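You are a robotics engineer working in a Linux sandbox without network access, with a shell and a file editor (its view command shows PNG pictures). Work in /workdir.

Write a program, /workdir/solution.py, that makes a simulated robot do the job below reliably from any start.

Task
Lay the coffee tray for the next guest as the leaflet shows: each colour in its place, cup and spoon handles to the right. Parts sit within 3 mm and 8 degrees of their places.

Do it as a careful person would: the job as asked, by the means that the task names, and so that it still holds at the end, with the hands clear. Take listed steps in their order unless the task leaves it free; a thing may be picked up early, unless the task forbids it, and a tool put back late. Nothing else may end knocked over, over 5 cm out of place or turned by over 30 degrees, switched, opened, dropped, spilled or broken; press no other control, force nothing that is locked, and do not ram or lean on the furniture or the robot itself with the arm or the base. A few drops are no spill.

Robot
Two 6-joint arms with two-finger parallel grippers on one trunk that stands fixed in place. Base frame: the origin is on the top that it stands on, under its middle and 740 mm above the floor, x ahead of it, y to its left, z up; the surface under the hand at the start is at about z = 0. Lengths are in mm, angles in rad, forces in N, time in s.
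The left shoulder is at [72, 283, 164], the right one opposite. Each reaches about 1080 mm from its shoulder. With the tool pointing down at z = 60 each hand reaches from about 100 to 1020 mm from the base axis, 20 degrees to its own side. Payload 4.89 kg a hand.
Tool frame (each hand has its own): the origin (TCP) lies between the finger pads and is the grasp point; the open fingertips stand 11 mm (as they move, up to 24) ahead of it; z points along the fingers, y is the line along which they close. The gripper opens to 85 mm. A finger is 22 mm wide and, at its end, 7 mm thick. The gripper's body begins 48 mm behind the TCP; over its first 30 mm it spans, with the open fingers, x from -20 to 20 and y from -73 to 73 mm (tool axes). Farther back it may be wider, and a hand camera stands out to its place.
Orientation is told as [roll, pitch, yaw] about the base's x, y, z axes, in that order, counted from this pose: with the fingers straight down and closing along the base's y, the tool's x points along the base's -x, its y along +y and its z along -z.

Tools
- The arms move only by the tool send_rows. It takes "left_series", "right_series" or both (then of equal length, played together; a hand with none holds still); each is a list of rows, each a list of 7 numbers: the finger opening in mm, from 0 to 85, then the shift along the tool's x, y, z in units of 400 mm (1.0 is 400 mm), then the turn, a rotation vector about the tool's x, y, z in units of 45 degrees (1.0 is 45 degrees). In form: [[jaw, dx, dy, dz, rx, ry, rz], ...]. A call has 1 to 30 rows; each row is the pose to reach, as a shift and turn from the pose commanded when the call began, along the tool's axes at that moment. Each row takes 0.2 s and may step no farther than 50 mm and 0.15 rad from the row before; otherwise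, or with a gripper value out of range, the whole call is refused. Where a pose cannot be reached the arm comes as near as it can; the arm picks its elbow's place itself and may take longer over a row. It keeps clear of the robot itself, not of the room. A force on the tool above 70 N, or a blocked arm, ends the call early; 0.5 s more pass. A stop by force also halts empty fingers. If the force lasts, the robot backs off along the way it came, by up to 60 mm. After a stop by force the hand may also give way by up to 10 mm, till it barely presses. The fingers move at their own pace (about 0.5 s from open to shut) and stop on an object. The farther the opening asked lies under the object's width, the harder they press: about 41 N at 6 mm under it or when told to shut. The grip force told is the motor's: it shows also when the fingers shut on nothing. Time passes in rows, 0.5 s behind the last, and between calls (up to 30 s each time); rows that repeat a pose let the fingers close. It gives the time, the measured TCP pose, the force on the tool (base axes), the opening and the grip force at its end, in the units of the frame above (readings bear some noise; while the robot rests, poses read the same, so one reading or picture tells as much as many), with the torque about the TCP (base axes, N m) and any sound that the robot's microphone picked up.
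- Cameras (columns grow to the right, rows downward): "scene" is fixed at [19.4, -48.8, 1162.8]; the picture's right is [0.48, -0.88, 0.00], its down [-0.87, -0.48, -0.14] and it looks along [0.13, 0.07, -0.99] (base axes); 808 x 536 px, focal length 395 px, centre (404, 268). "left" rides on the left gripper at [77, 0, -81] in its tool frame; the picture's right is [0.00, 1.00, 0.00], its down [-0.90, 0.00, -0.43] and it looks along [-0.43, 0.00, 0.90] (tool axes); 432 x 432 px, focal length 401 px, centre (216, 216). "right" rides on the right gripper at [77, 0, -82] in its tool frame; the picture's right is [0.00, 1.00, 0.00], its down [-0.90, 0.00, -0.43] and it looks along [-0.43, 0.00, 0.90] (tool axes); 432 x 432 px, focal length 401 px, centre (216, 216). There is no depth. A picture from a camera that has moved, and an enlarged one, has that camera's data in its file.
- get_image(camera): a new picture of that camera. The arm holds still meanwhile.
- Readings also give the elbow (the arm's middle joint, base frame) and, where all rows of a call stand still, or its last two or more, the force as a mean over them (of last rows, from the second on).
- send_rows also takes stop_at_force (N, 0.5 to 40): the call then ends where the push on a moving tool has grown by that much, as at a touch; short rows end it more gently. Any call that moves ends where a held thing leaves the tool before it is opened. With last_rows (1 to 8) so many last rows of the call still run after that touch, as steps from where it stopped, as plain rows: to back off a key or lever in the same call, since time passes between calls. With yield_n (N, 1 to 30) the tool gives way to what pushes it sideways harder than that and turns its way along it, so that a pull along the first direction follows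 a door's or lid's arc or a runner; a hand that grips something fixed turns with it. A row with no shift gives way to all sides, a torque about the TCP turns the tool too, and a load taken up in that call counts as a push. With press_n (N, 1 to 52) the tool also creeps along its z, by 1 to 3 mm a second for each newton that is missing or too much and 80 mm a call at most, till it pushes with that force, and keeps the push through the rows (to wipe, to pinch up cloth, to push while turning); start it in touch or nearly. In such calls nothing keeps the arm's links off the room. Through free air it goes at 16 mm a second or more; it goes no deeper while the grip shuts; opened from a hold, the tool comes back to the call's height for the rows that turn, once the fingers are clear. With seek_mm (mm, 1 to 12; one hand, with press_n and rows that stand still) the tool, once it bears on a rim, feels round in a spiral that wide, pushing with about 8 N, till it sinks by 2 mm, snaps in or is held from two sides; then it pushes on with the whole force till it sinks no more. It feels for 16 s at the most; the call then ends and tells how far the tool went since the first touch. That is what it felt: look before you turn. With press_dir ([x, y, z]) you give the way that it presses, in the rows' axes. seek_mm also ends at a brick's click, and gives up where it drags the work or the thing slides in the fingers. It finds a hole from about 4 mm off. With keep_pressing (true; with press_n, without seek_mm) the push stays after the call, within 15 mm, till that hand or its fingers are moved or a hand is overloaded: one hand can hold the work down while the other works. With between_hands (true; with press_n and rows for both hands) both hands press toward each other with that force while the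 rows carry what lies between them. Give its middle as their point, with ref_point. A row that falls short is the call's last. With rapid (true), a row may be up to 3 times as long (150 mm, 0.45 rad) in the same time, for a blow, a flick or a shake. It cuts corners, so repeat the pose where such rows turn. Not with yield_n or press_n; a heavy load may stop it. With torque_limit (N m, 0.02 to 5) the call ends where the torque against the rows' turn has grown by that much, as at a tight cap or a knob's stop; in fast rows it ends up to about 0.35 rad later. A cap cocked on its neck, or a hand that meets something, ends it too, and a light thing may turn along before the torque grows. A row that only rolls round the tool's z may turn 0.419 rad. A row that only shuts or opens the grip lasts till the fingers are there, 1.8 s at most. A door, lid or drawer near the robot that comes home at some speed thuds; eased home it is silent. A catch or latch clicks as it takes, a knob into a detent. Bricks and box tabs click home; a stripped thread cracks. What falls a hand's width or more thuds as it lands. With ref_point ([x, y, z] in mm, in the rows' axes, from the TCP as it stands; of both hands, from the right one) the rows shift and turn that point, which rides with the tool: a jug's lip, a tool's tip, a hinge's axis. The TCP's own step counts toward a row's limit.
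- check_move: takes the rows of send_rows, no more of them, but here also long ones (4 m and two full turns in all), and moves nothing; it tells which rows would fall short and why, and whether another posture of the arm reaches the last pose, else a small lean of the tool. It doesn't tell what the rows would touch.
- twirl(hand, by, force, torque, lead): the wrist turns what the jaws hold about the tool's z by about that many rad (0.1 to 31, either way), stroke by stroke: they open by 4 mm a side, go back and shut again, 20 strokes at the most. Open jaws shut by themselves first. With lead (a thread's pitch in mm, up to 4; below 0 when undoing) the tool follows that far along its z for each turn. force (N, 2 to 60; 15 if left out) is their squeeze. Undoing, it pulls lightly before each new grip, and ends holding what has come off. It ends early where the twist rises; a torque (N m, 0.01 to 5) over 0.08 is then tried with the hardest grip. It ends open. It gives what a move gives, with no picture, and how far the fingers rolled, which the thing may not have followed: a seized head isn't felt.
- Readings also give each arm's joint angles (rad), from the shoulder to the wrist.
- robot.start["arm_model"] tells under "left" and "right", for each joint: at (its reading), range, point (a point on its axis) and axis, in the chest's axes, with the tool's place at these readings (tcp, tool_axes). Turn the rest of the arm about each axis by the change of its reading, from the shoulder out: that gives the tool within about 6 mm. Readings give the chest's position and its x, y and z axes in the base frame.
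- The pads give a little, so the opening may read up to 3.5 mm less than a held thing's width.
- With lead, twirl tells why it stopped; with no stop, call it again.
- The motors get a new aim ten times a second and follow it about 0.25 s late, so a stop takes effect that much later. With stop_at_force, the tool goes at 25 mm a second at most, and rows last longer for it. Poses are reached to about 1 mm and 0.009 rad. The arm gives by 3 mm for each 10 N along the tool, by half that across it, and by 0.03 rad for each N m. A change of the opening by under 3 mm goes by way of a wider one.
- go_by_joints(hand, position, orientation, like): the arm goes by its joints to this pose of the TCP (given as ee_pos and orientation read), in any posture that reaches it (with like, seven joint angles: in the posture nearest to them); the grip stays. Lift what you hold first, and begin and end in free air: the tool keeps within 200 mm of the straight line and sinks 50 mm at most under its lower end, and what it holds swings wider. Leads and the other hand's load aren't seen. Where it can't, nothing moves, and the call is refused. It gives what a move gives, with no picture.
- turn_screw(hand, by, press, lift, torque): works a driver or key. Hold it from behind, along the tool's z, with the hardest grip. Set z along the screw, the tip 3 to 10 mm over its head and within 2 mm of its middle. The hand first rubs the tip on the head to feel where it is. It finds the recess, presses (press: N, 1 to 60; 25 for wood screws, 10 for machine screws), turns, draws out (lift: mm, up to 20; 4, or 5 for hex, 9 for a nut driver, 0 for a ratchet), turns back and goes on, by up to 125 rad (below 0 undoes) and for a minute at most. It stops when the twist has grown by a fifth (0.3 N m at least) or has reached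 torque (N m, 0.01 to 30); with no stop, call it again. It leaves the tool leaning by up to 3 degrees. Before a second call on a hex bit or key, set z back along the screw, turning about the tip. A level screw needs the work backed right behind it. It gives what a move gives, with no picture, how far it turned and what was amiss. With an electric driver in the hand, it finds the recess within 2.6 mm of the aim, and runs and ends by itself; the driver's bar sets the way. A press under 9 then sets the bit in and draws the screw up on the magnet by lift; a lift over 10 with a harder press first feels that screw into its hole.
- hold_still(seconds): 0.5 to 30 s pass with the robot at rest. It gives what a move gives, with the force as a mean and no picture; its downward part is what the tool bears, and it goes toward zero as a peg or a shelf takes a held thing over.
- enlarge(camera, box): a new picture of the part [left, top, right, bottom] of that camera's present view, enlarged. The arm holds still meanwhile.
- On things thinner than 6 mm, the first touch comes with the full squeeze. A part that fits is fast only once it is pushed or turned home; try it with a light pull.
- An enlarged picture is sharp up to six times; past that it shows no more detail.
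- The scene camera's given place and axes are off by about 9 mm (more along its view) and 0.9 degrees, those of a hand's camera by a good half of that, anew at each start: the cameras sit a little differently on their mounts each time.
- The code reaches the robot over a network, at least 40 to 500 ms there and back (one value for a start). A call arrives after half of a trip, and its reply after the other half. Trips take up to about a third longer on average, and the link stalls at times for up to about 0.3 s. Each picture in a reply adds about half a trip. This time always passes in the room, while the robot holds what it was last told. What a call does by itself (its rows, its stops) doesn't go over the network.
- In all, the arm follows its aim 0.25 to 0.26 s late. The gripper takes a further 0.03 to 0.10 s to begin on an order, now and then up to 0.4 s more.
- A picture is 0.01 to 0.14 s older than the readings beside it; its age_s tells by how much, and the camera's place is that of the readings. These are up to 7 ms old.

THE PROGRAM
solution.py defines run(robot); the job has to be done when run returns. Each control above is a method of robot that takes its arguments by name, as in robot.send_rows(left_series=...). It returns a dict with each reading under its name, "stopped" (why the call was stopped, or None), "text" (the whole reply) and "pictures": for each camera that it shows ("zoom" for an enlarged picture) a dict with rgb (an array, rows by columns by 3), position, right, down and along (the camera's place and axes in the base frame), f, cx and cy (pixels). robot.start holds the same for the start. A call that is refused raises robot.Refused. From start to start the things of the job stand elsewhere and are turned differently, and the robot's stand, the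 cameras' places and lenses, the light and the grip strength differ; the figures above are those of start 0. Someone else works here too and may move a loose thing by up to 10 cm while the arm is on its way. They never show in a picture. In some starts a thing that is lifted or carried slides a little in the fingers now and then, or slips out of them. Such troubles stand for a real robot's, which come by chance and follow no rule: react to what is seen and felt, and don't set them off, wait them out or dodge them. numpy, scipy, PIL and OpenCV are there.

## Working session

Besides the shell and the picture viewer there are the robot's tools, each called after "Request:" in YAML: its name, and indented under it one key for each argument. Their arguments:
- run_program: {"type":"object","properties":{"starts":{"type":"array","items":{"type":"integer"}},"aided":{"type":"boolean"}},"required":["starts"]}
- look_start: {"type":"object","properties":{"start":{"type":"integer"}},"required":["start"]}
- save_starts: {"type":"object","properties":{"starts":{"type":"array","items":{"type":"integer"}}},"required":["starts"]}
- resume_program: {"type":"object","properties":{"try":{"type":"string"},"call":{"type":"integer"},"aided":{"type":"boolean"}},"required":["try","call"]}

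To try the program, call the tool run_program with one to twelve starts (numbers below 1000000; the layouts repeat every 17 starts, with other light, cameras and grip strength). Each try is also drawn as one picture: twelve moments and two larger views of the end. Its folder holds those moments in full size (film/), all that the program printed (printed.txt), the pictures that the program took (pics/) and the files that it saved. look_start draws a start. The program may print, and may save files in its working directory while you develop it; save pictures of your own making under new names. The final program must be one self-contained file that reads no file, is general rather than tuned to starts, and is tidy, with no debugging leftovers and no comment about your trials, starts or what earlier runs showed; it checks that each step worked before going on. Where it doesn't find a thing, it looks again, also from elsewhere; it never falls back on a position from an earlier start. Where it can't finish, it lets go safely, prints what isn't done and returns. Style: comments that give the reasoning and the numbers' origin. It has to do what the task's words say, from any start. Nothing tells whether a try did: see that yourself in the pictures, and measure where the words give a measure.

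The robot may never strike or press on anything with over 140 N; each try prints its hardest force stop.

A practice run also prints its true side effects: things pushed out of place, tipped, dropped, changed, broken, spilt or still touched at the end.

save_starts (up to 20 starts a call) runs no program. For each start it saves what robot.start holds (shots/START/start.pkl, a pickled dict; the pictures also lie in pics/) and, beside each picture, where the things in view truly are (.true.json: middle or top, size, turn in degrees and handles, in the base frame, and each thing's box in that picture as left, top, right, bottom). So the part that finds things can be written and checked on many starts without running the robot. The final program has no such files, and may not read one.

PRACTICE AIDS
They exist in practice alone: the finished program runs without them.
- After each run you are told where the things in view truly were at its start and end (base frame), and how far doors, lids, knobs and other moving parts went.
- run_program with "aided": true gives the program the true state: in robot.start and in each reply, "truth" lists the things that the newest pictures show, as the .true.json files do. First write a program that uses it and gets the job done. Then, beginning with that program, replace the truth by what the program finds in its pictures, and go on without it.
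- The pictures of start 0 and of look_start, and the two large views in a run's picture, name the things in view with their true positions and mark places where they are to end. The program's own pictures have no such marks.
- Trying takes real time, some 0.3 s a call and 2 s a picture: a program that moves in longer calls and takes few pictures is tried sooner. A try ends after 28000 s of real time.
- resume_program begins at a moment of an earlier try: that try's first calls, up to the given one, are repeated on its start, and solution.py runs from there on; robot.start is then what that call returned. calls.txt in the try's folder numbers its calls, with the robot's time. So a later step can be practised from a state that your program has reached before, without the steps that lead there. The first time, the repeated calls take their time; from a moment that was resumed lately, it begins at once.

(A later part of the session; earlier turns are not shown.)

```bash
cd /workdir && cat src/c_vision.py
```

```text
# ------------------------------------------------------------------------------------- vision

# China and steel stand out from wood most in blue.
PALENESS = unit(np.array([0.1, 0.6, 1.0]))


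def camera_frame(picture):
    pose = frame(picture["position"])
    left, _, right = np.linalg.svd(np.c_[picture["right"], picture["down"], picture["along"]])
    pose[:3, :3] = left @ right
    return pose


class View:
    """A picture from a hand camera, whose given pose is corrected by the arm's calibration."""

    def __init__(self, picture, arm):
        self.arm, self.tool = arm, arm.pose
        self.rgb = picture["rgb"].astype(np.float32)
        self.given = camera_frame(picture)
        self.f = picture["f"]
        self.centre = np.array([picture["cx"], picture["cy"]]) - 0.5
        self.size = np.array(self.rgb.shape[1::-1])
        # The square root evens out the contrast of edges in light and dark places.
        self.tones = 16 * np.sqrt(self.rgb + 4)
        self._measure_edges()
        self.open = self._open_pixels(arm.width)

    @property
    def pose(self):
        return self.given @ self.arm.mount

    def project(self, points, pose=None):
        local = apply(inv(self.pose if pose is None else pose), points)
        return local[..., :2] / np.maximum(local[..., 2:], 1) * self.f + self.centre

    def pixel_size(self, point):
        return norm(point - self.pose[:3, 3]) / self.f

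    def footprint(self):
        """The point of the table in the picture's middle, and how far the picture reaches from it."""
        far = -self.pose[2, 3] / self.pose[2, 2]
        return apply(self.pose, (0, 0, far)), (0.62 * far,) * 2

    def _measure_edges(self):
        """Per pixel, as complex numbers of length 0 to 1: the way in which it gets darker, and,
        with the angle doubled, the way in which any colour changes."""
        dx = ndimage.gaussian_filter(self.tones, (1, 1, 0), order=(0, 1, 0))
        dy = ndimage.gaussian_filter(self.tones, (1, 1, 0), order=(1, 0, 0))
        gradient = dx + 1j * dy
        power = (abs(gradient) ** 2).sum(-1)
        # Most of any picture is plain, so the median tells the grain.
        self.grain = np.sqrt(np.median(power))
        power += (2 + 2 * self.grain) ** 2
        self.darkening = (-gradient @ PALENESS / np.sqrt(power)).astype(np.complex64)
        self.flow = ((gradient ** 2).sum(-1) / power).astype(np.complex64)

    def _open_pixels(self, width):
        """The pixels that the hand's own fingers leave free."""
        free = np.ones(self.rgb.shape[:2], np.uint8)
        lead = tip_lead(width)
        for side in (-1, 1):
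            finger = np.vstack([oblong(12, 4.7, lead + 1, (0, side * (width / 2 + 3.5))),
                                oblong(14, 14, -30, (0, side * (width / 2 + 13)))])
            corners = self.project(apply(self.tool, finger)).round().astype(np.int32)
            cv2.fillConvexPoly(free, cv2.convexHull(corners), 0)
        return cv2.erode(free, np.ones((5, 5), np.uint8), borderValue=0) > 0

    def hide(self, shape, pose, margin):
        """Leave the pixels of a thing, and so many mm round it, out of what is measured next."""
        covered = np.zeros(self.open.shape, np.uint8)
        for hull in shape.hulls:
            if (apply(inv(self.pose) @ pose, hull)[:, 2] > 30).all():
                corners = self.project(apply(pose, hull)).round().astype(np.int32)
                cv2.fillConvexPoly(covered, cv2.convexHull(corners), 1)
        size = 2 * int(margin / self.pixel_size(pose[:3, 3])) + 1
        self.open = self.open & (cv2.dilate(covered, np.ones((size, size), np.uint8)) == 0)

    def at(self, image, pixels):
        index = np.clip(np.rint(pixels).astype(int), 0, self.size - 1)
        return image[index[..., 1], index[..., 0]]

    def shows(self, points):
        return self.at(self.open, self.project(points))

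    def colour(self, points):
        """Median colour at those of the points that are in the picture."""
        points = points[self.shows(points)]
        if not len(points):
            return np.full(3, np.nan)
        return np.median(self.at(self.rgb, self.project(points)), axis=0)

    def find_edges(self, pixels, normals, reach, darkening=False):
        """Distance along each normal to the strongest edge within reach, and its strength."""
        steps = np.arange(-reach - 2, reach + 2.25, 0.5)
        line = (pixels[:, None] + normals[:, None] * steps[:, None]).astype(np.float32)
        tones = cv2.remap(self.tones, line[..., 0], line[..., 1], cv2.INTER_LINEAR,
                          borderMode=cv2.BORDER_REPLICATE)
        slope = 2 * ndimage.gaussian_filter1d(tones, 1.5, axis=1, order=1)
        strength = -slope @ PALENESS if darkening else norm(slope, axis=-1)
        peaks = np.zeros_like(strength)
        peaks[:, 1:-1] = strength[:, 1:-1] * ((strength[:, 1:-1] >= strength[:, :-2])
                                              & (strength[:, 1:-1] > strength[:, 2:]))
        best = (peaks * np.exp(-(steps / reach) ** 2 / 2))[:, 3:-3].argmax(1) + 3
        rows = np.arange(len(best))
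        before, peak, after = (strength[rows, best + k] for k in (-1, 0, 1))
        between = np.clip((before - after) / np.minimum(before - 2 * peak + after, -1e-6), -1, 1)
        return steps[best] + between / 4, peaks[rows, best]


def along_polygon(corners, pixels, spacing):
    """Evenly spaced points of a closed polygon, with the outward normals of its picture."""
    sides = np.roll(pixels, -1, 0) - pixels
    lengths = norm(sides, axis=1)
    ends = np.cumsum(lengths)
    spacing = max(spacing, ends[-1] / 500)
    run = np.arange(min(spacing, ends[-1]) / 2, ends[-1], spacing)
    side = np.searchsorted(ends, run)
    share = 1 - (ends[side] - run) / lengths[side]
    points = corners[side] + share[:, None] * (np.roll(corners, -1, 0) - corners)[side]
    turning = np.sign((pixels[:, 0] * sides[:, 1] - pixels[:, 1] * sides[:, 0]).sum())
    return points, turning * unit(sides[side, ::-1] * (1, -1))


def outline(shape, pose, view, spacing=4.0):
    """Points (in the thing's frame) on the edges that the view should show, and their normals."""
    camera = inv(pose) @ view.pose
    hulls = []
    for piece in shape.hulls:
        pixels = view.project(piece, camera)
        corners = cv2.convexHull(pixels.astype(np.float32), returnPoints=False)[:, 0]
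        hulls.append((piece[corners], pixels[corners]))
    hidden_to = shape.sunk.get(round(pose[2, 3], 1), -np.inf) if upright(pose) else -np.inf
    found = []
    for index, (corners, pixels) in enumerate(hulls):
        points, normals = along_polygon(corners, pixels, spacing)
        outside = view.project(points, camera) + 0.5 * normals
        bare = apply(pose, points)[:, 2] > hidden_to
        for _, other in hulls[:index] + hulls[index + 1:]:
            sides, rays = np.roll(other, -1, 0) - other, outside[:, None] - other
            bare &= (sides[:, 0] * rays[..., 1] - sides[:, 1] * rays[..., 0] < 0).any(1)
        found.append((points[bare], normals[bare]))
    for faces, outward in ((shape.faces, 1), (shape.holes, -1)):
        for face in faces:
            if shape.pale or camera[2, 3] > face[0, 2]:
                points, normals = along_polygon(face, view.project(face, camera), spacing)
                found.append((points, outward * normals))
    return np.vstack([f[0] for f in found]), np.vstack([f[1] for f in found])


def scores_of(view, shape, pose, shifts, spacing=4.0, share=0.7):
    """How well the picture's edges follow the outline at each shift: near 1 on it, 0 off it.

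    An outline of which less than `share` is in sight must not score fully on its few points.
    """
    points, normals = outline(shape, pose, view, spacing)
    pixels = view.project(apply(pose, points) + shifts[:, None])
    ways = normals[:, 0] - 1j * normals[:, 1]
    if shape.pale:
        match = (view.at(view.darkening, pixels) * ways).real
        match *= abs(match)
    else:
        match = (view.at(view.flow, pixels) * ways ** 2).real
    # Points of a rare direction weigh more, or any straight edge would pass for a long thing.
    weights = ((normals @ normals.T) ** 16).sum(1) ** -0.5
    seen = view.at(view.open, pixels) * weights
    return (match * seen).sum(-1) / np.maximum(seen.sum(-1), share * weights.sum() + 1e-6)


def score_of(view, shape, pose, share=0.7):
    return float(scores_of(view, shape, pose, np.zeros((1, 3)), share=share)[0])


def search(view, shape, poses, middle, half, least):
    """Slide the poses over the table within `half` of `middle`; good fits as (score, pose).

    An outline changes with the line of sight, so it is drawn anew for each tile.
    """
    reach = np.vstack(shape.hulls + shape.faces)
    spacing = max(4.0, np.ptp(reach, axis=0).max() / view.pixel_size(middle) / 12)
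    step = 1.5 * view.pixel_size(middle)
    tiles = np.ceil(np.array(half) / (40 * step)).astype(int)
    tile = np.array(half) / tiles
    shifts = grid(*(np.arange(-h, h, step) for h in tile))
    hits = []
    for centre in middle + grid(*(h * (2 * np.arange(n) + 1 - n) for h, n in zip(tile, tiles))):
        centre[2] = 0
        inside = shifts[view.shows(centre + shifts + apply(poses[0], reach.mean(0)) * (0, 0, 1))]
        for pose in poses if len(inside) else ():
            pose = shifted(pose, centre)
            # A sparse outline weeds out most places before the whole one is tried.
            rough = scores_of(view, shape, pose, inside, 3 * spacing)
            likely = inside[np.argsort(-rough)[:min(150, (rough > 0.6 * least).sum())]]
            hits += [(score, shifted(pose, shift)) for score, shift
                     in zip(scores_of(view, shape, pose, likely, spacing), likely) if score > least]
    best = []
    for score, pose in sorted(hits, key=lambda hit: -hit[0]):
        if all(norm(pose[:2, 3] - other[:2, 3]) > 12 for _, other in best):
            best.append((score, pose))
    return best


def fit_edges(model, spread, reaches):
    """Parameters (starting from 0) that draw a model onto the edges of pictures.

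    model(parameters) gives per picture (view, place, normals, darkening), where place(parameters)
    are the pixels of its outline points. spread is how far each parameter is expected to be off.
    """
    spread = np.asarray(spread, float)
    values = np.zeros(len(spread))
    for reach in reaches:
        slopes, misses = [], []
        for view, place, normals, darkening in model(values):
            pixels = place(values)
            offset, strength = view.find_edges(pixels, normals, reach, darkening)
            good = view.at(view.open, pixels) & (strength > 2 + 2 * view.grain)
            slopes.append(np.stack([((place(values + 1e-3 * change) - pixels) * normals).sum(1)
                                    for change in np.diag(spread)], 1)[good] / 1e-3)
            misses.append(offset[good])
        slopes, misses = np.vstack(slopes), np.concatenate(misses)
        # Reweighted least squares: edges that belong to something else lose their say.
        change = np.zeros(len(spread))
        for scale in np.geomspace(reach, max(reach / 5, 0.5), 6):
            weights = 1 / (1 + ((misses - slopes @ change) / scale) ** 2) ** 2
            change = np.linalg.solve(slopes.T @ (slopes * weights[:, None]) + np.eye(len(spread)),
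                                     slopes.T @ (weights * misses) - values / spread)
        values = values + change * spread
    return values


def refine(views, shape, pose, moves, reaches=(5, 3, 2), share=0.7):
    """(score, pose) after correcting a pose by the given moves to fit the views' edges.

    moves is (axes, spread): a frame, and the expected error of a shift along and a turn about its
    x, y and z axes, 0 for what cannot change.
    """
    axes, spread = moves[0], np.array(moves[1], float)
    free, back = spread > 0, inv(axes) @ pose

    def posed(values):
        change = np.zeros(6)
        change[free] = values
        return axes @ frame(change[:3], *change[:2:-1]) @ back

    def model(values):
        for view in views:
            points, normals = outline(shape, posed(values), view)
            yield (view, lambda v, view=view, points=points: view.project(apply(posed(v), points)),
                   normals, shape.pale)

    pose = posed(fit_edges(model, spread[free], reaches))
    return np.mean([score_of(view, shape, pose, share) for view in views]), pose


def on_table(pose, turning=True):
    """The moves of a thing that rests on a level surface."""
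    return frame(pose[:3, 3]), (5, 5, 0, 0, 0, 0.1 if turning else 0)


def tint(colour, white):
    """A colour against the grey table's, as logarithms: red to green, blue to green, brightness.

    The pedestal keeps a channel that is nearly black from swaying the result.
    """
    logs = np.log((colour / white + 0.2) / 1.2)
    return np.array([logs[0] - logs[1], logs[2] - logs[1], logs.mean()])


def likeness(seen, wanted):
    """From 0 to 1. Shade makes a colour darker and deeper, but hardly changes its hue."""
    chroma = complex(*wanted[:2])
    miss = (complex(*seen[:2]) - chroma) * np.exp(-1j * np.angle(chroma))
    lighter = seen[2] - wanted[2]
    spreads = np.array([0.12, 0.13, 0.42]) + abs(chroma) * np.array(
        [0.6 if miss.real > 0 else 0.25, 0.1, 0 if lighter > 0 else 0.4])
    return np.nan_to_num(np.exp(-norm((miss.real, miss.imag, lighter) / spreads) ** 2 / 2))


def best_of(fits):
    return max(fits, key=lambda fit: fit[0])


def sharpen(view, kind, pose):
    """(score, pose) of a resting part, from a rough sighting in a view from above."""
    if kind is not CUP or not upright(pose):
        return refine([view], kind.shape, pose, on_table(pose, not (kind.round and upright(pose))), (3, 2))
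    pose = refine([view], CUP_RIM, pose, on_table(pose, False), (3, 2))[1]
    pose = max((pose @ frame(yaw=yaw) for yaw in np.radians(np.arange(0, 360, 2))),
               key=lambda pose: score_of(view, CUP_HANDLE, pose))
    score, pose = refine([view], CUP_TOP, pose, on_table(pose), (3, 2))
    return max(score, score_of(view, CUP.shape, pose)), pose


def locate(view, kind, pose, within, from_above=True):
    """(score, pose) of a resting part that is expected within so many mm of a pose.

    Only a view from above shows where a cup's handle points.
    """
    cup = kind is CUP and upright(pose)
    start = shifted(pose, -pose[:3, 3] * (1, 1, 0))
    turns = (0,) if kind.round or cup else (0, -0.04, 0.04, -0.08, 0.08)
    hits = search(view, CUP_RIM if cup and from_above else kind.shape,
                  [frame(yaw=turn) @ start for turn in turns], pose[:3, 3], (within, within), 0.25)
    if not hits:
        return 0.0, pose
    if cup and not from_above:
        return refine([view], kind.shape, hits[0][1], on_table(hits[0][1], False), (3, 2))
    return sharpen(view, kind, hits[0][1])


def resting_poses(kind, pixel, level):
    """For each way in which a part can rest on a level: its poses at all turns, 3 pixels apart."""
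    groups = []
    for pitch, roll in np.radians([(0, 0), *kind.tipped]):
        pose = frame(pitch=pitch, roll=roll) @ frame(-kind.middle)
        pose = above(pose, level - apply(pose, kind.points)[:, 2].min())
        span = np.pi if kind is PACKET else 2 * np.pi
        step = span if kind.round and abs(np.cos(pitch)) > 0.99 else 3 * pixel / kind.radius
        groups.append([frame(yaw=yaw) @ pose for yaw in np.arange(0, span, step)])
    return groups


def locate_stray(top, side, kind, middle):
    """(score, pose) of a part that lies anyhow near a point, from two views of it."""
    views, fits, leaning = [top, side], [], []
    near = grid(*[np.arange(-6, 6.1, 1.0)] * 2)
    for poses in resting_poses(kind, top.pixel_size(middle), TRAY_TOP / 2):
        for _, pose in search(top, kind.shape, poses, middle, (30, 30), 0.2)[:1]:
            # The first view leaves open how far along its line of sight the part is.
            centre = apply(pose, kind.middle)
            sight = (top.pose[:3, 3] - centre) / (top.pose[2, 3] - centre[2])
            for level in {0.0, TRAY_TOP} | ({kind.waiting, kind.floor} if upright(pose) else set()):
                flat = shifted(pose, sight * (level - TRAY_TOP / 2))
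                fits.append(refine(views, kind.shape, flat, on_table(flat), (6, 4, 2)))
            # It may also lean on something.
            rises = np.outer(np.arange(-12, 50, 1.0), sight)
            for tilt in itertools.product(np.arange(-0.6, 0.61, 0.15), repeat=2):
                tilted = frame(centre, 0, *tilt) @ shifted(pose, -centre)
                first = scores_of(top, kind.shape, tilted, near, 6.0)
                tilted = shifted(tilted, near[first.argmax()])
                second = scores_of(side, kind.shape, tilted, rises, 6.0)
                leaning.append((first.max() + second.max(), shifted(tilted, rises[second.argmax()])))
    for _, pose in sorted(leaning, key=lambda fit: -fit[0])[:10]:
        score, pose = refine(views, kind.shape, pose,
                             (frame(apply(pose, kind.middle)), (3, 3, 3, 0.1, 0.1, 0.1)), (6, 4, 3, 2))
        # More freedom always fits a little better, so it is believed only on clear evidence.
        fits.append((score - 0.08, pose))
    score, pose = best_of(fits + [(0.0, frame(middle))])
    log("     stray", ["%.2f t%.0f z%.0f" % (s, np.degrees(tilt_of(p)), apply(p, kind.points)[:, 2].min()) for s, p in sorted(fits, key=lambda f: -f[0])[:4]])
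    if kind is CUP and tilt_of(pose) < 0.01:
        pose = sharpen(top, kind, pose)[1]
    return score, read_packet(views, pose) if kind is PACKET else pose


def read_packet(views, pose):
    """Of the four poses with a packet's outline, the one with its print upright.

    Both faces bear the name between 38 and 50 mm up, and nothing as far from the top.
    """
    def ink(pose):
        spreads = []
        for view in views:
            face = 4.5 * np.sign((inv(pose) @ view.pose)[1, 3])
            band = grid(np.arange(-22, 23), np.arange(40, 49), face)[:, (0, 2, 1)]
            spreads.append(view.at(view.tones, view.project(apply(pose, band))).std(0).sum())
        return sum(spreads)

    pose = max(pose, pose @ frame((0, 0, 2 * PACKET.middle[2]), pitch=np.pi), key=ink)
    # The face that is up will be the one toward the guest, where there is room for the hand.
    turned = pose @ frame(yaw=np.pi)
    return min(pose, turned, key=lambda pose: pose[1, 0] if upright(pose) else pose[2, 1])


def locate_in_hand(view, kind, held):
    """(score, pose in the tool's frame) of a gripped part.

    Between flat pads it can slide down and turn about the line along which they close.
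    """
    pads = view.tool @ frame((0, 0, tip_lead(view.arm.width) - 10))
    pads = pads @ frame(pitch=np.arctan2(-pads[2, 0], -pads[2, 2]))     # z now points down
    pose = refine([view], kind.shape, view.tool @ held, (pads, (0.1, 0.5, 0.1, 0, 0, 0)), (4, 2), 0.4)[1]

    def best_slide(pose, across):
        slides = np.array([(x, 0, z) for x in across for z in np.arange(-4, 22, 0.5)])
        shifts = slides @ pads[:3, :3].T
        scores = scores_of(view, kind.shape, pose, shifts, 6.0, 0.4) - abs(slides) @ (0.01, 0, 0.004)
        return scores.max(), shifted(pose, shifts[scores.argmax()])

    slid = refine([view], kind.shape, best_slide(pose, [0])[1], (pads, (0.3, 0.3, 1, 0, 0, 0)), (3, 2), 0.4)
    options = []
    for turn in np.radians(np.arange(-60, 61, 3)):
        score, turned = best_slide(pads @ frame(pitch=turn) @ inv(pads) @ pose, np.arange(-8, 8.1, 0.8))
        options.append((score - 0.15 * abs(turn), turned))
    turned = refine([view], kind.shape, best_of(options)[1], (pads, (0.7, 0.3, 0.7, 0, 0.03, 0)), (3, 2), 0.4)
    log("     in hand", *["%.2f %s %.1f |" % (s, (p - view.tool @ held)[:3, 3].round(1), np.degrees(rotvec(inv(view.tool) @ p @ inv(held)))[1]) for s, p in (slid, turned)])
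    # A turn has to show clearly, as the freer fit always scores a little higher.
    score, pose = turned if turned[0] > slid[0] + 0.17 else slid
    return score, inv(view.tool) @ pose


def tray_edges(tray, view):
    """The tray's sharpest edges, with normals that point from light to dark.

    A recess shows its pale floor: bounded by the rim on the camera's side, and by the foot of the
    wall on the far side.
    """
    camera = inv(tray) @ view.pose
    found = []
    for seat, radius in RECESSES:
        rim = ring(radius, TRAY_TOP, seat)
        near = (rim[:, :2] - seat) @ unit(camera[:2, 3] - seat) / radius
        rim[near < 0, 2] = SEAT_FLOOR
        flat = view.project(ring(radius, TRAY_TOP, seat), camera)
        sides = np.roll(flat, -1, 0) - np.roll(flat, 1, 0)
        normals = unit(sides[:, ::-1] * (1, -1))
        normals *= np.sign((normals * (flat - flat.mean(0))).sum(1, keepdims=True))
        found.append((rim[abs(near) > 0.3], normals[abs(near) > 0.3]))
    # The slots and the tray itself are dark; the wooden holder and pegs are light.
    dark = Shape([block(*TRAY_HALF, 0, TRAY_RIM - 0.5)], [oblong(*SLOT_HALF, HOLDER_TOP, slot) for slot in SLOTS])
    light = Shape([], [oblong(*HOLDER_HALF, HOLDER_TOP, SLOTS[1])] + [oblong(2.7, 2.8, PEG_TOP, peg) for peg in PEGS])
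    for shape, spacing, sign in ((dark, 8.0, -1), (light, 6.0, 1)):
        points, normals = outline(shape, tray, view, spacing)
        found.append((points, sign * normals))
    return np.vstack([f[0] for f in found]), np.vstack([f[1] for f in found])


def calibrate(views, tray):
    """Solve for the camera's mount and the tray's pose together, from views at several turns."""
    arm = views[0].arm
    first_mount = arm.mount

    def unpack(values):
        return (first_mount @ frame(values[:3], *values[3:6]),
                tray @ frame((*values[6:8], 0), values[8]))

    def model(values):
        arm.mount, pose = unpack(values)
        for view in views:
            points, normals = tray_edges(pose, view)

            def place(v, view=view, points=points):
                mount, pose = unpack(v)
                return view.project(apply(pose, points), view.given @ mount)
            yield view, place, normals, True

    # The mount is off by about 5 mm and half a degree.
    values = fit_edges(model, [6] * 3 + [0.01] * 3 + [8, 8, 0.03], (14, 10, 6, 4, 3, 2))
    arm.mount, tray = unpack(values)
    return tray, min(tray_match(tray, view) for view in views)


def follow_tray(tray, view, spread):
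    """The tray's pose as this view shows it, if it is about `spread` mm off at most."""
    def posed(values):
        return tray @ frame((*values[:2], 0), values[2])

    def model(values):
        points, normals = tray_edges(posed(values), view)
        return [(view, lambda v: view.project(apply(posed(v), points)), normals, True)]

    return posed(fit_edges(model, (spread, spread, spread / 200), (3 + 3 * spread, 3, 2)))


def tray_match(tray, view):
    """The share of the tray's visible edges that lie within 0.8 mm of where they should."""
    points, normals = tray_edges(tray, view)
    points = apply(tray, points)
    pixels = view.project(points)
    offset, strength = view.find_edges(pixels, normals, 4, darkening=True)
    seen = view.at(view.open, pixels)
    close = abs(offset) < 0.8 * view.f / norm(points - view.pose[:3, 3], axis=1)
    return (close & (strength > 3) & seen).sum() / max(seen.sum(), 10)
```

```bash
cd /workdir && cat src/d_arm.py
```

```text
# ---------------------------------------------------------------------------------- obstacles

SIDES = ring(1, 0, count=12)


def prism(points, pose):
    """Half-spaces (normal, offset) of an upright twelve-sided prism round a thing's points."""
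    points = apply(pose, points)
    normals = np.vstack([SIDES @ frame(yaw=angles(pose)[0])[:3, :3].T, [0, 0, 1]])
    return np.c_[normals, (points @ normals.T).max(0)]


def leaflet_solid(pose, spare=0.0):
    """The leaflet with its stand, as a prism whose front leans back."""
    half = SHEET_HALF + spare
    solid = prism(block(STAND_DEPTH / 2, half, 0, SHEET_TOP, (STAND_DEPTH / 2, 0)), pose)
    front = pose[:3, :3] @ (-np.sin(SHEET_LEAN), 0, np.cos(SHEET_LEAN))
    solid[6] = *front, front @ pose[:3, 3] + 3
    return solid


# The camera mast between the arms, as rods (end, end, radius): foot, clamp plate and pole.
MAST = [((-25, 0, 0), (-25, 0, 60), 56), ((-120, 0, 100), (35, 0, 100), 32),
        ((-25, 0, 100), (-170, 0, 800), 24)]


def gaps(points, solids, rods):
    """Distance from each point to the nearest solid or rod."""
    nearest = np.full(points.shape[:-1], np.inf)
    for solid in solids:
        nearest = np.minimum(nearest, (points @ solid[:, :3].T - solid[:, 3]).max(-1))
    for start, end, radius in rods:
        line, rays = np.subtract(end, start), points - start
        share = np.clip(rays @ line / (line @ line), 0, 1)
        nearest = np.minimum(nearest, norm(rays - share[..., None] * line, axis=-1) - radius)
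    return nearest


NO_LOAD = np.zeros((0, 4))


def hand_balls(opening):
    """The hand as balls (x, y, z, radius) in the tool's frame; the bulky ones include a margin."""
    half, lead = opening / 2, tip_lead(opening)
    balls = [(83, 0, -93, 30), (50, 0, -100, 20)]                   # camera and bracket
    balls += [(0, 0, z, 48) for z in (-100, -135, -170, -205)]      # gripper body and wrist
    for side in (-1, 1):
        for x in (-7.5, 0, 7.5):
            balls += [(x, side * (half + r), lead - back, r)
                      for back, r in ((3.5, 3.5), (10, 4), (18, 4.5), (27, 5.5))]
        balls += [(x, side * (half + 12), lead - 41, 12) for x in (-5, 5)]
        balls += [(0, side * y, -62, 24) for y in (12, half + 10)]
    return np.array(balls, float)


# The robot keeps these balls round fingers, gripper and camera, and one round the first wrist
# joint, off its own base and upper arm; they are fitted to what check_move allows.
BERTH = np.array([(0, 47, -31, 45), (0, -47, -31, 45), (0, 0, -122, 88), (70, 0, -102, 43)])
WRIST_BERTH = 84


# --------------------------------------------------------------------------------------- arms

class Arm:
    """One arm with its gripper and camera."""

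    def __init__(self, robot, name):
        self.robot, self.name = robot, name
        self._read(robot.start)
        self.aim = self.pose            # the pose now commanded, as far as it is known
        self.doubt = 4.0                # the variance of that, in mm^2
        self.opening = 85.0             # as last asked for
        self.mount = np.eye(4)          # the camera's true pose in its given frame
        self.tray = None                # the tray's pose, once this arm is calibrated on it
        self.white = None               # the table's colour to this camera
        self.load = NO_LOAD             # balls round what the hand holds
        self.barred = []                # tool poses that were tried in vain
        self.lens = inv(self.pose) @ camera_frame(robot.start["pictures"][name])

        model = robot.start["arm_model"][name]
        joints = np.array(model["point"]) + robot.start["chest position"]
        across = np.array(model["axis"][1])
        self.base = joints[0]
        self.offsets = (joints - self.base) @ across        # of each joint from the arm's plane
        in_plane = joints - np.outer(self.offsets, across)
        self.upper, self.fore = norm(np.diff(in_plane[2:5], axis=0), axis=1)
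        wrist_axis = np.array(model["axis"][5])
        self.wrist = abs((joints[6] - joints[5]) @ wrist_axis)
        tip = np.array(model["tcp"]) + robot.start["chest position"] - joints[5]
        self.hand = abs(tip @ self.pose[:3, 2])
        self.ranges = np.array(model["range"])
        self.outward = np.sign(self.base[1])

    def _read(self, reading):
        roll, pitch, yaw = reading[self.name + "_orientation"]
        self.pose = tool_frame(reading[self.name + "_ee_pos"], yaw, pitch, roll)
        self.width = reading[self.name + "_grip_width"]

    @property
    def yaw(self):
        return angles(self.pose @ FINGERS_DOWN)[0]

    def posture(self, pose):
        """(joint places, heading of the hand) with the elbow up, or None if out of reach.

        The heading is the hand's yaw counted without wrapping, as the last joint has to turn.
        """
        pointing = pose[:3, 2]
        wrist3 = pose[:3, 3] - self.hand * pointing
        out = wrist3 - self.base
        if np.hypot(*out[:2]) < abs(self.offsets[6]) + 25:
            return None
        azimuth = np.arctan2(out[1], out[0]) - np.arcsin(self.offsets[6] / np.hypot(*out[:2]))
        ahead = np.array([np.cos(azimuth), np.sin(azimuth), 0])
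        across = np.array([-ahead[1], ahead[0], 0])
        link = unit(np.cross(pointing, across))
        wrist2 = wrist3 - self.wrist * link
        far, high = (wrist2 - self.base) @ ahead, wrist2[2] - self.base[2]
        bend = np.arccos(np.clip((far ** 2 + high ** 2 - self.upper ** 2 - self.fore ** 2)
                                 / (2 * self.upper * self.fore), -1, 1))
        lift = np.arctan2(far, high) - np.arctan2(self.fore * np.sin(bend),
                                                  self.upper + self.fore * np.cos(bend))
        twist = np.arctan2(pose[:3, 0] @ np.cross(pointing, link), -pose[:3, 0] @ link)
        # Keep off the joints' stops, the stretched elbow and the wrist's singular pose.
        if not (abs(azimuth) < self.ranges[0, 1] - 0.3 and abs(twist) < self.ranges[6, 1] - 0.1
                and self.ranges[1, 0] + 0.1 < lift < self.ranges[1, 1] - 0.1
                and 0.3 < bend < self.ranges[3, 1] - 0.095 and abs(pointing @ across) < 0.92):
            return None
        rise = self.upper * (np.sin(lift) * ahead + (0, 0, np.cos(lift)))
        shoulder = self.base + self.offsets[1] * across
        wrist1 = wrist2 + (self.offsets[4] - self.offsets[5]) * across
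        places = np.array([shoulder, shoulder + rise, self.base + self.offsets[3] * across + rise,
                           wrist1, wrist2, wrist3])
        yaw = angles(pose @ FINGERS_DOWN)[0]
        return places, yaw + 2 * np.pi * np.round((azimuth + twist - yaw) / (2 * np.pi))

    def rods(self, places, whole=False):
        """The base and upper arm as rods; with whole, the rest of the arm too."""
        shoulder, elbow, elbow_in, wrist1, wrist2, wrist3 = places
        rods = [(self.base * (1, 1, 0), self.base, 76), (self.base, shoulder, 68),
                (shoulder, elbow, 58)]
        if whole:
            rods += [(elbow, elbow_in, 68), (elbow_in, wrist1, 50), (wrist1, wrist2, 56),
                     (wrist2, wrist3, 56), (wrist3, self.pose[:3, 3], 105)]
        return rods

    def series(self, poses):
        """Poses as the robot takes them."""
        rows, last = [], np.zeros(3)
        for step in (inv(self.aim) @ pose for pose in poses):
            # Past half a turn the rotation vector has to grow on rather than flip.
            turn = rotvec(step)
            last = min(turn, turn - 2 * np.pi * unit(turn), key=lambda option: norm(option - last))
            rows.append([self.opening, *(step[:3, 3] / 400), *(last / (np.pi / 4))])
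        return {self.name + "_series": rows}

    def reaches(self, poses):
        """Whether the robot itself finds that it can go through these poses."""
        picks = np.unique(np.linspace(0, len(poses) - 1, 30).round().astype(int))
        try:
            reply = self.robot.check_move(**self.series([poses[index] for index in picks]))
        except self.robot.Refused:
            return False
        if "fall short" in reply["text"]: log("   check", len(picks), reply["text"][:120])
        return "fall short" not in reply["text"]

    def send(self, poses, **options):
        """Play poses as rows; returns why the call was stopped, or None."""
        try:
            reading = self.robot.send_rows(**self.series(poses), **options)
        except self.robot.Refused as refusal:
            raise Mishap(refusal) from None
        self._read(reading)
        # Rows count from the commanded pose, which the arm meets only to a millimetre. Over short
        # moves it is averaged from the readings; after a long or broken-off one it starts anew.
        way = distance(self.aim, poses[-1])
        self.doubt += (0.015 * way) ** 2
        if reading["stopped"] or distance(self.pose, poses[-1]) > 3 or "press_n" in options:
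            self.aim, self.doubt = self.pose, 0.1
        elif way > 0.3:
            share = self.doubt / (self.doubt + 0.1)
            self.aim, self.doubt = between(poses[-1], self.pose, share), (1 - share) * self.doubt
        else:
            self.aim = poses[-1]
        return reading["stopped"]

    def follow(self, poses):
        """Play a path of any length, and come to rest at its end."""
        poses = list(poses) + [poses[-1]]
        for part in (poses[first:first + 30] for first in range(0, len(poses), 30)):
            stopped = self.send(part)
            if stopped:
                raise Mishap(stopped)
            if distance(self.pose, part[-1]) > 9.5:
                raise Mishap("the %s hand fell short of its goal" % self.name)

    def line(self, goal, stride, turn=0.1):
        """Rows on the straight way to a nearby pose."""
        count = int(max(norm(goal[:3, 3] - self.aim[:3, 3]) / stride,
                        norm(rotvec(inv(self.aim) @ goal)) / turn)) + 1
        return [between(self.aim, goal, share) for share in np.arange(1, count + 1) / count]

    def glide(self, goal, stride=20.0):
        self.follow(self.line(goal, stride))

    def feel(self, goal, stride):
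        """Move to goal, but stop at a touch of 3 N (five times the noise); True if it touched."""
        rows = self.line(goal, stride)
        for first in range(0, len(rows), 30):
            if self.send(rows[first:first + 30], stop_at_force=3):
                return True
        if distance(self.pose, goal) > 6:
            raise Mishap("the %s hand fell short of its goal" % self.name)
        return False

    def set_fingers(self, opening):
        self.opening = float(np.clip(opening, 0, 85))
        stopped = self.send([self.aim] * 2)
        if stopped:
            raise Mishap(stopped)

    def carry(self, kind, held):
        self.load = np.c_[apply(held, kind.points), np.zeros(len(kind.points))]

    def look(self, box=None):
        if box is None:
            return View(self.robot.get_image(camera=self.name)["pictures"][self.name], self)
        return View(self.robot.enlarge(camera=self.name, box=box)["pictures"]["zoom"], self)

    def enlarge(self, view, point, half):
        """An enlarged picture of so many mm round a point that the present view shows."""
        half = int(np.clip(half / view.pixel_size(point), 36, 200))
        left, top = np.clip(view.project(point).astype(int) - half, 0, view.size - 2 * half).tolist()
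        return self.look([left, top, left + 2 * half, top + 2 * half])

    def viewpoint(self, target, distance, yaw, lean):
        """The tool pose whose camera looks at target, leaning so far from straight down."""
        built_in = np.arctan2(-self.lens[0, 2], self.lens[2, 2])
        pose = tool_frame((0, 0, 0), yaw, built_in - lean)
        return shifted(pose, target - apply(pose @ self.lens, (0, 0, distance)))


class Room:
    """What the arms have to keep clear of, and ways round it."""

    def __init__(self, arms):
        self.arms = arms
        self.solids = {}    # by owner, lists of half-space sets

    def rods(self, arm, margin=0.0):
        """The mast and the other arm."""
        rods = list(MAST)
        for other in self.arms:
            posture = other.posture(other.pose)
            if other is not arm and posture:
                rods += [(start, end, radius + margin * (index > 0)) for index, (start, end, radius)
                         in enumerate(other.rods(posture[0], whole=True))]
        return rods

    def clearance(self, arm, poses, opening, load=None, ignore=()):
        """The least gap at each pose; minus infinity where the arm cannot take it."""
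        solids = [solid for owner, group in self.solids.items() if owner not in ignore
                  for solid in group]
        balls = np.vstack([hand_balls(opening), arm.load if load is None else load])
        result = np.full(len(poses), -np.inf)
        reached, bodies, own = [], [], []
        for index, pose in enumerate(poses):
            posture = arm.posture(pose)
            if posture:
                places = posture[0]
                hand = apply(pose, balls[:, :3])
                forearm = np.linspace(places[2], places[3], 6)
                reached.append(index)
                bodies.append(np.vstack([hand, places[1:3], forearm[1:], places[4:]]))
                near = gaps(np.vstack([apply(pose, BERTH[:, :3]), places[3], hand]), [], arm.rods(places))
                near -= np.r_[BERTH[:, 3], WRIST_BERTH, balls[:, 3]]
                # The berth is a margin in itself, so a few mm beyond it count as ample room.
                own.append(min(4 * near[:5].min(), near[5:].min()))
        if reached:
            bodies, radii = np.array(bodies), np.r_[balls[:, 3], [88] * 2, [58] * 7]
            # The robot keeps a wider berth of its own arms than their size calls for.
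            free = np.minimum(gaps(bodies, solids, self.rods(arm, 30)), bodies[..., 2]) - radii
            result[reached] = np.minimum(free.min(1), own)
        return result

    def in_sight(self, arm, pose, points, edge=0.47):
        """Which points the camera would have in its picture, unhidden, with the tool at pose."""
        camera = pose @ arm.lens
        local = apply(inv(camera), points)
        x, y = (local[:, :2] / np.maximum(local[:, 2:], 1)).T
        # The picture spans 0.54 of the depth each way, and the fingers fill its lower corners.
        framed = (abs(x) < edge) & (abs(y) < edge) & ((abs(x) < edge - 0.2) | (y < edge - 0.39))
        posture = arm.posture(pose)
        rods = self.rods(arm) + (arm.rods(posture[0]) if posture else [])
        rays = np.linspace(points[framed], camera[:3, 3], 14)[:-1]
        framed[framed] = gaps(rays, self.solids.get("leaflet", []), rods).min(0) > 5
        return framed

    def route(self, arm, goal, onward=()):
        """Rows to goal: up as far as need be, across (if need be by a detour), and down.

        None if there is no way, or if the arm could not go on from there to the onward poses.
        """
        ends = []
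        for pose in (arm.aim, goal):
            posture = arm.posture(pose)
            yaw, pitch, roll = angles(pose @ FINGERS_DOWN)
            ends.append(np.r_[pose[:3, 3], posture[1] if posture else yaw, pitch, roll])
        start, end = ends
        middle, base = (start + end)[:2] / 2, arm.base[:2]
        away = unit(middle - base)
        detours = [[middle + aside] for aside in ((0, 0), 80 * away, (-100, 0), 180 * away, (-200, 0),
                                                  300 * away, (100, 0), (250, 0))]
        # From behind its own base the hand has to come round in an arc.
        bearings = np.linspace(*(np.arctan2(*(key[:2] - base)[::-1]) for key in ends), 5)
        detours += [base + radius * np.c_[np.cos(bearings), np.sin(bearings)] for radius in (200, 300)]
        loaded = len(arm.load) > 0
        if loaded:
            # Round the tray, 60 mm out, and in from its front or from one of its ends.
            (_, y_from, _), (x, y, _) = apply(inv(arm.tray), [start[:3], end[:3]])
            front, side = -TRAY_HALF[0] - 60, np.sign(y_from) * (TRAY_HALF[1] + 60)
            detours += [apply(arm.tray, way)[:, :2] for way in (
                [(front, y, 0)], [(front, side, 0), (front, y, 0)], [(x, side, 0)], [(-35, side, 0), (-35, y, 0)])]

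        def effort(keys):
            """The way's length. Should a load fall, it had best fall a short way onto the bare table."""
            points = np.linspace(keys[:-1, :3], keys[1:, :3], 12)
            weights = np.ones(points.shape[:2])
            if loaded:
                over_tray = (abs(apply(inv(arm.tray), points)[..., :2]) < np.add(TRAY_HALF, 30)).all(-1)
                weights += (1 + 5 * over_tray) * np.maximum(points[..., 2], 0) / 40
            return weights.mean(0) @ norm(points[-1] - points[0], axis=1)

        options = [np.array([start, end])]
        for more, detour, rise in itertools.product((0, 15, 30, 50, 80, 120, 170, 250, 330),
                                                    detours, (1000, 60)):
            keys = np.vstack([start, np.linspace(start, end, len(detour) + 2), end])
            keys[2:-2, :2], keys[2:-2, 2] = detour, max(start[2], end[2]) + more
            keys[[1, -2], 2] = np.minimum(keys[2, 2], keys[[0, -1], 2] + rise)
            options.append(keys)
        for keys in itertools.islice(self.clear_ones(arm, sorted(options, key=effort)), 3):
            # The added row lets the arm settle before a picture is taken.
            rows = self.rows(keys, 25 if loaded else 40) + [goal]
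            if arm.reaches(rows + list(onward)):
                return rows
        return None

    def clear_ones(self, arm, options):
        """The ways that are free, first those with the full margin.

        20 mm allow for the corners that the lagging arm cuts, and for a load that slides. Near
        its ends a way may be as tight as these are.
        """
        @cache
        def along(index, stride):
            poses = np.array(self.rows(options[index], stride))
            return self.clearance(arm, poses, opening), norm(poses[:, None, :3, 3] - ends[:, :3], axis=-1)

        opening, ends = max(arm.opening, arm.width), options[0][[0, -1]]
        at_ends = self.clearance(arm, [tool_frame(key[:3], *key[3:]) for key in ends], opening)
        at_ends[np.isinf(at_ends)] = np.inf
        for margin, widening in ((20, 0.2), (8, 0.05), (8, 0)):
            for index, keys in enumerate(options):
                if all((gap >= np.minimum(margin, (at_ends - 2 + widening * ways).min(1))).all()
                       for gap, ways in (along(index, stride) for stride in (60, 15))):
                    yield keys

    @staticmethod
    def rows(keys, stride):
        poses = []
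        for start, end in zip(keys, keys[1:]):
            count = int(np.ceil(max(norm((end - start)[:3]) / stride,
                                    abs((end - start)[3:]).sum() / 0.125) - 1e-6))
            poses += [tool_frame(key[:3], *key[3:]) for key in np.linspace(start, end, count + 1)[1:]]
        return poses or [tool_frame(keys[-1][:3], *keys[-1][3:])]

    def travel(self, arm, goal, onward=()):
        """Go to goal if there is a way; True if there was."""
        rows = self.route(arm, goal, onward)
        if rows:
            arm.follow(rows)
        return bool(rows)
```

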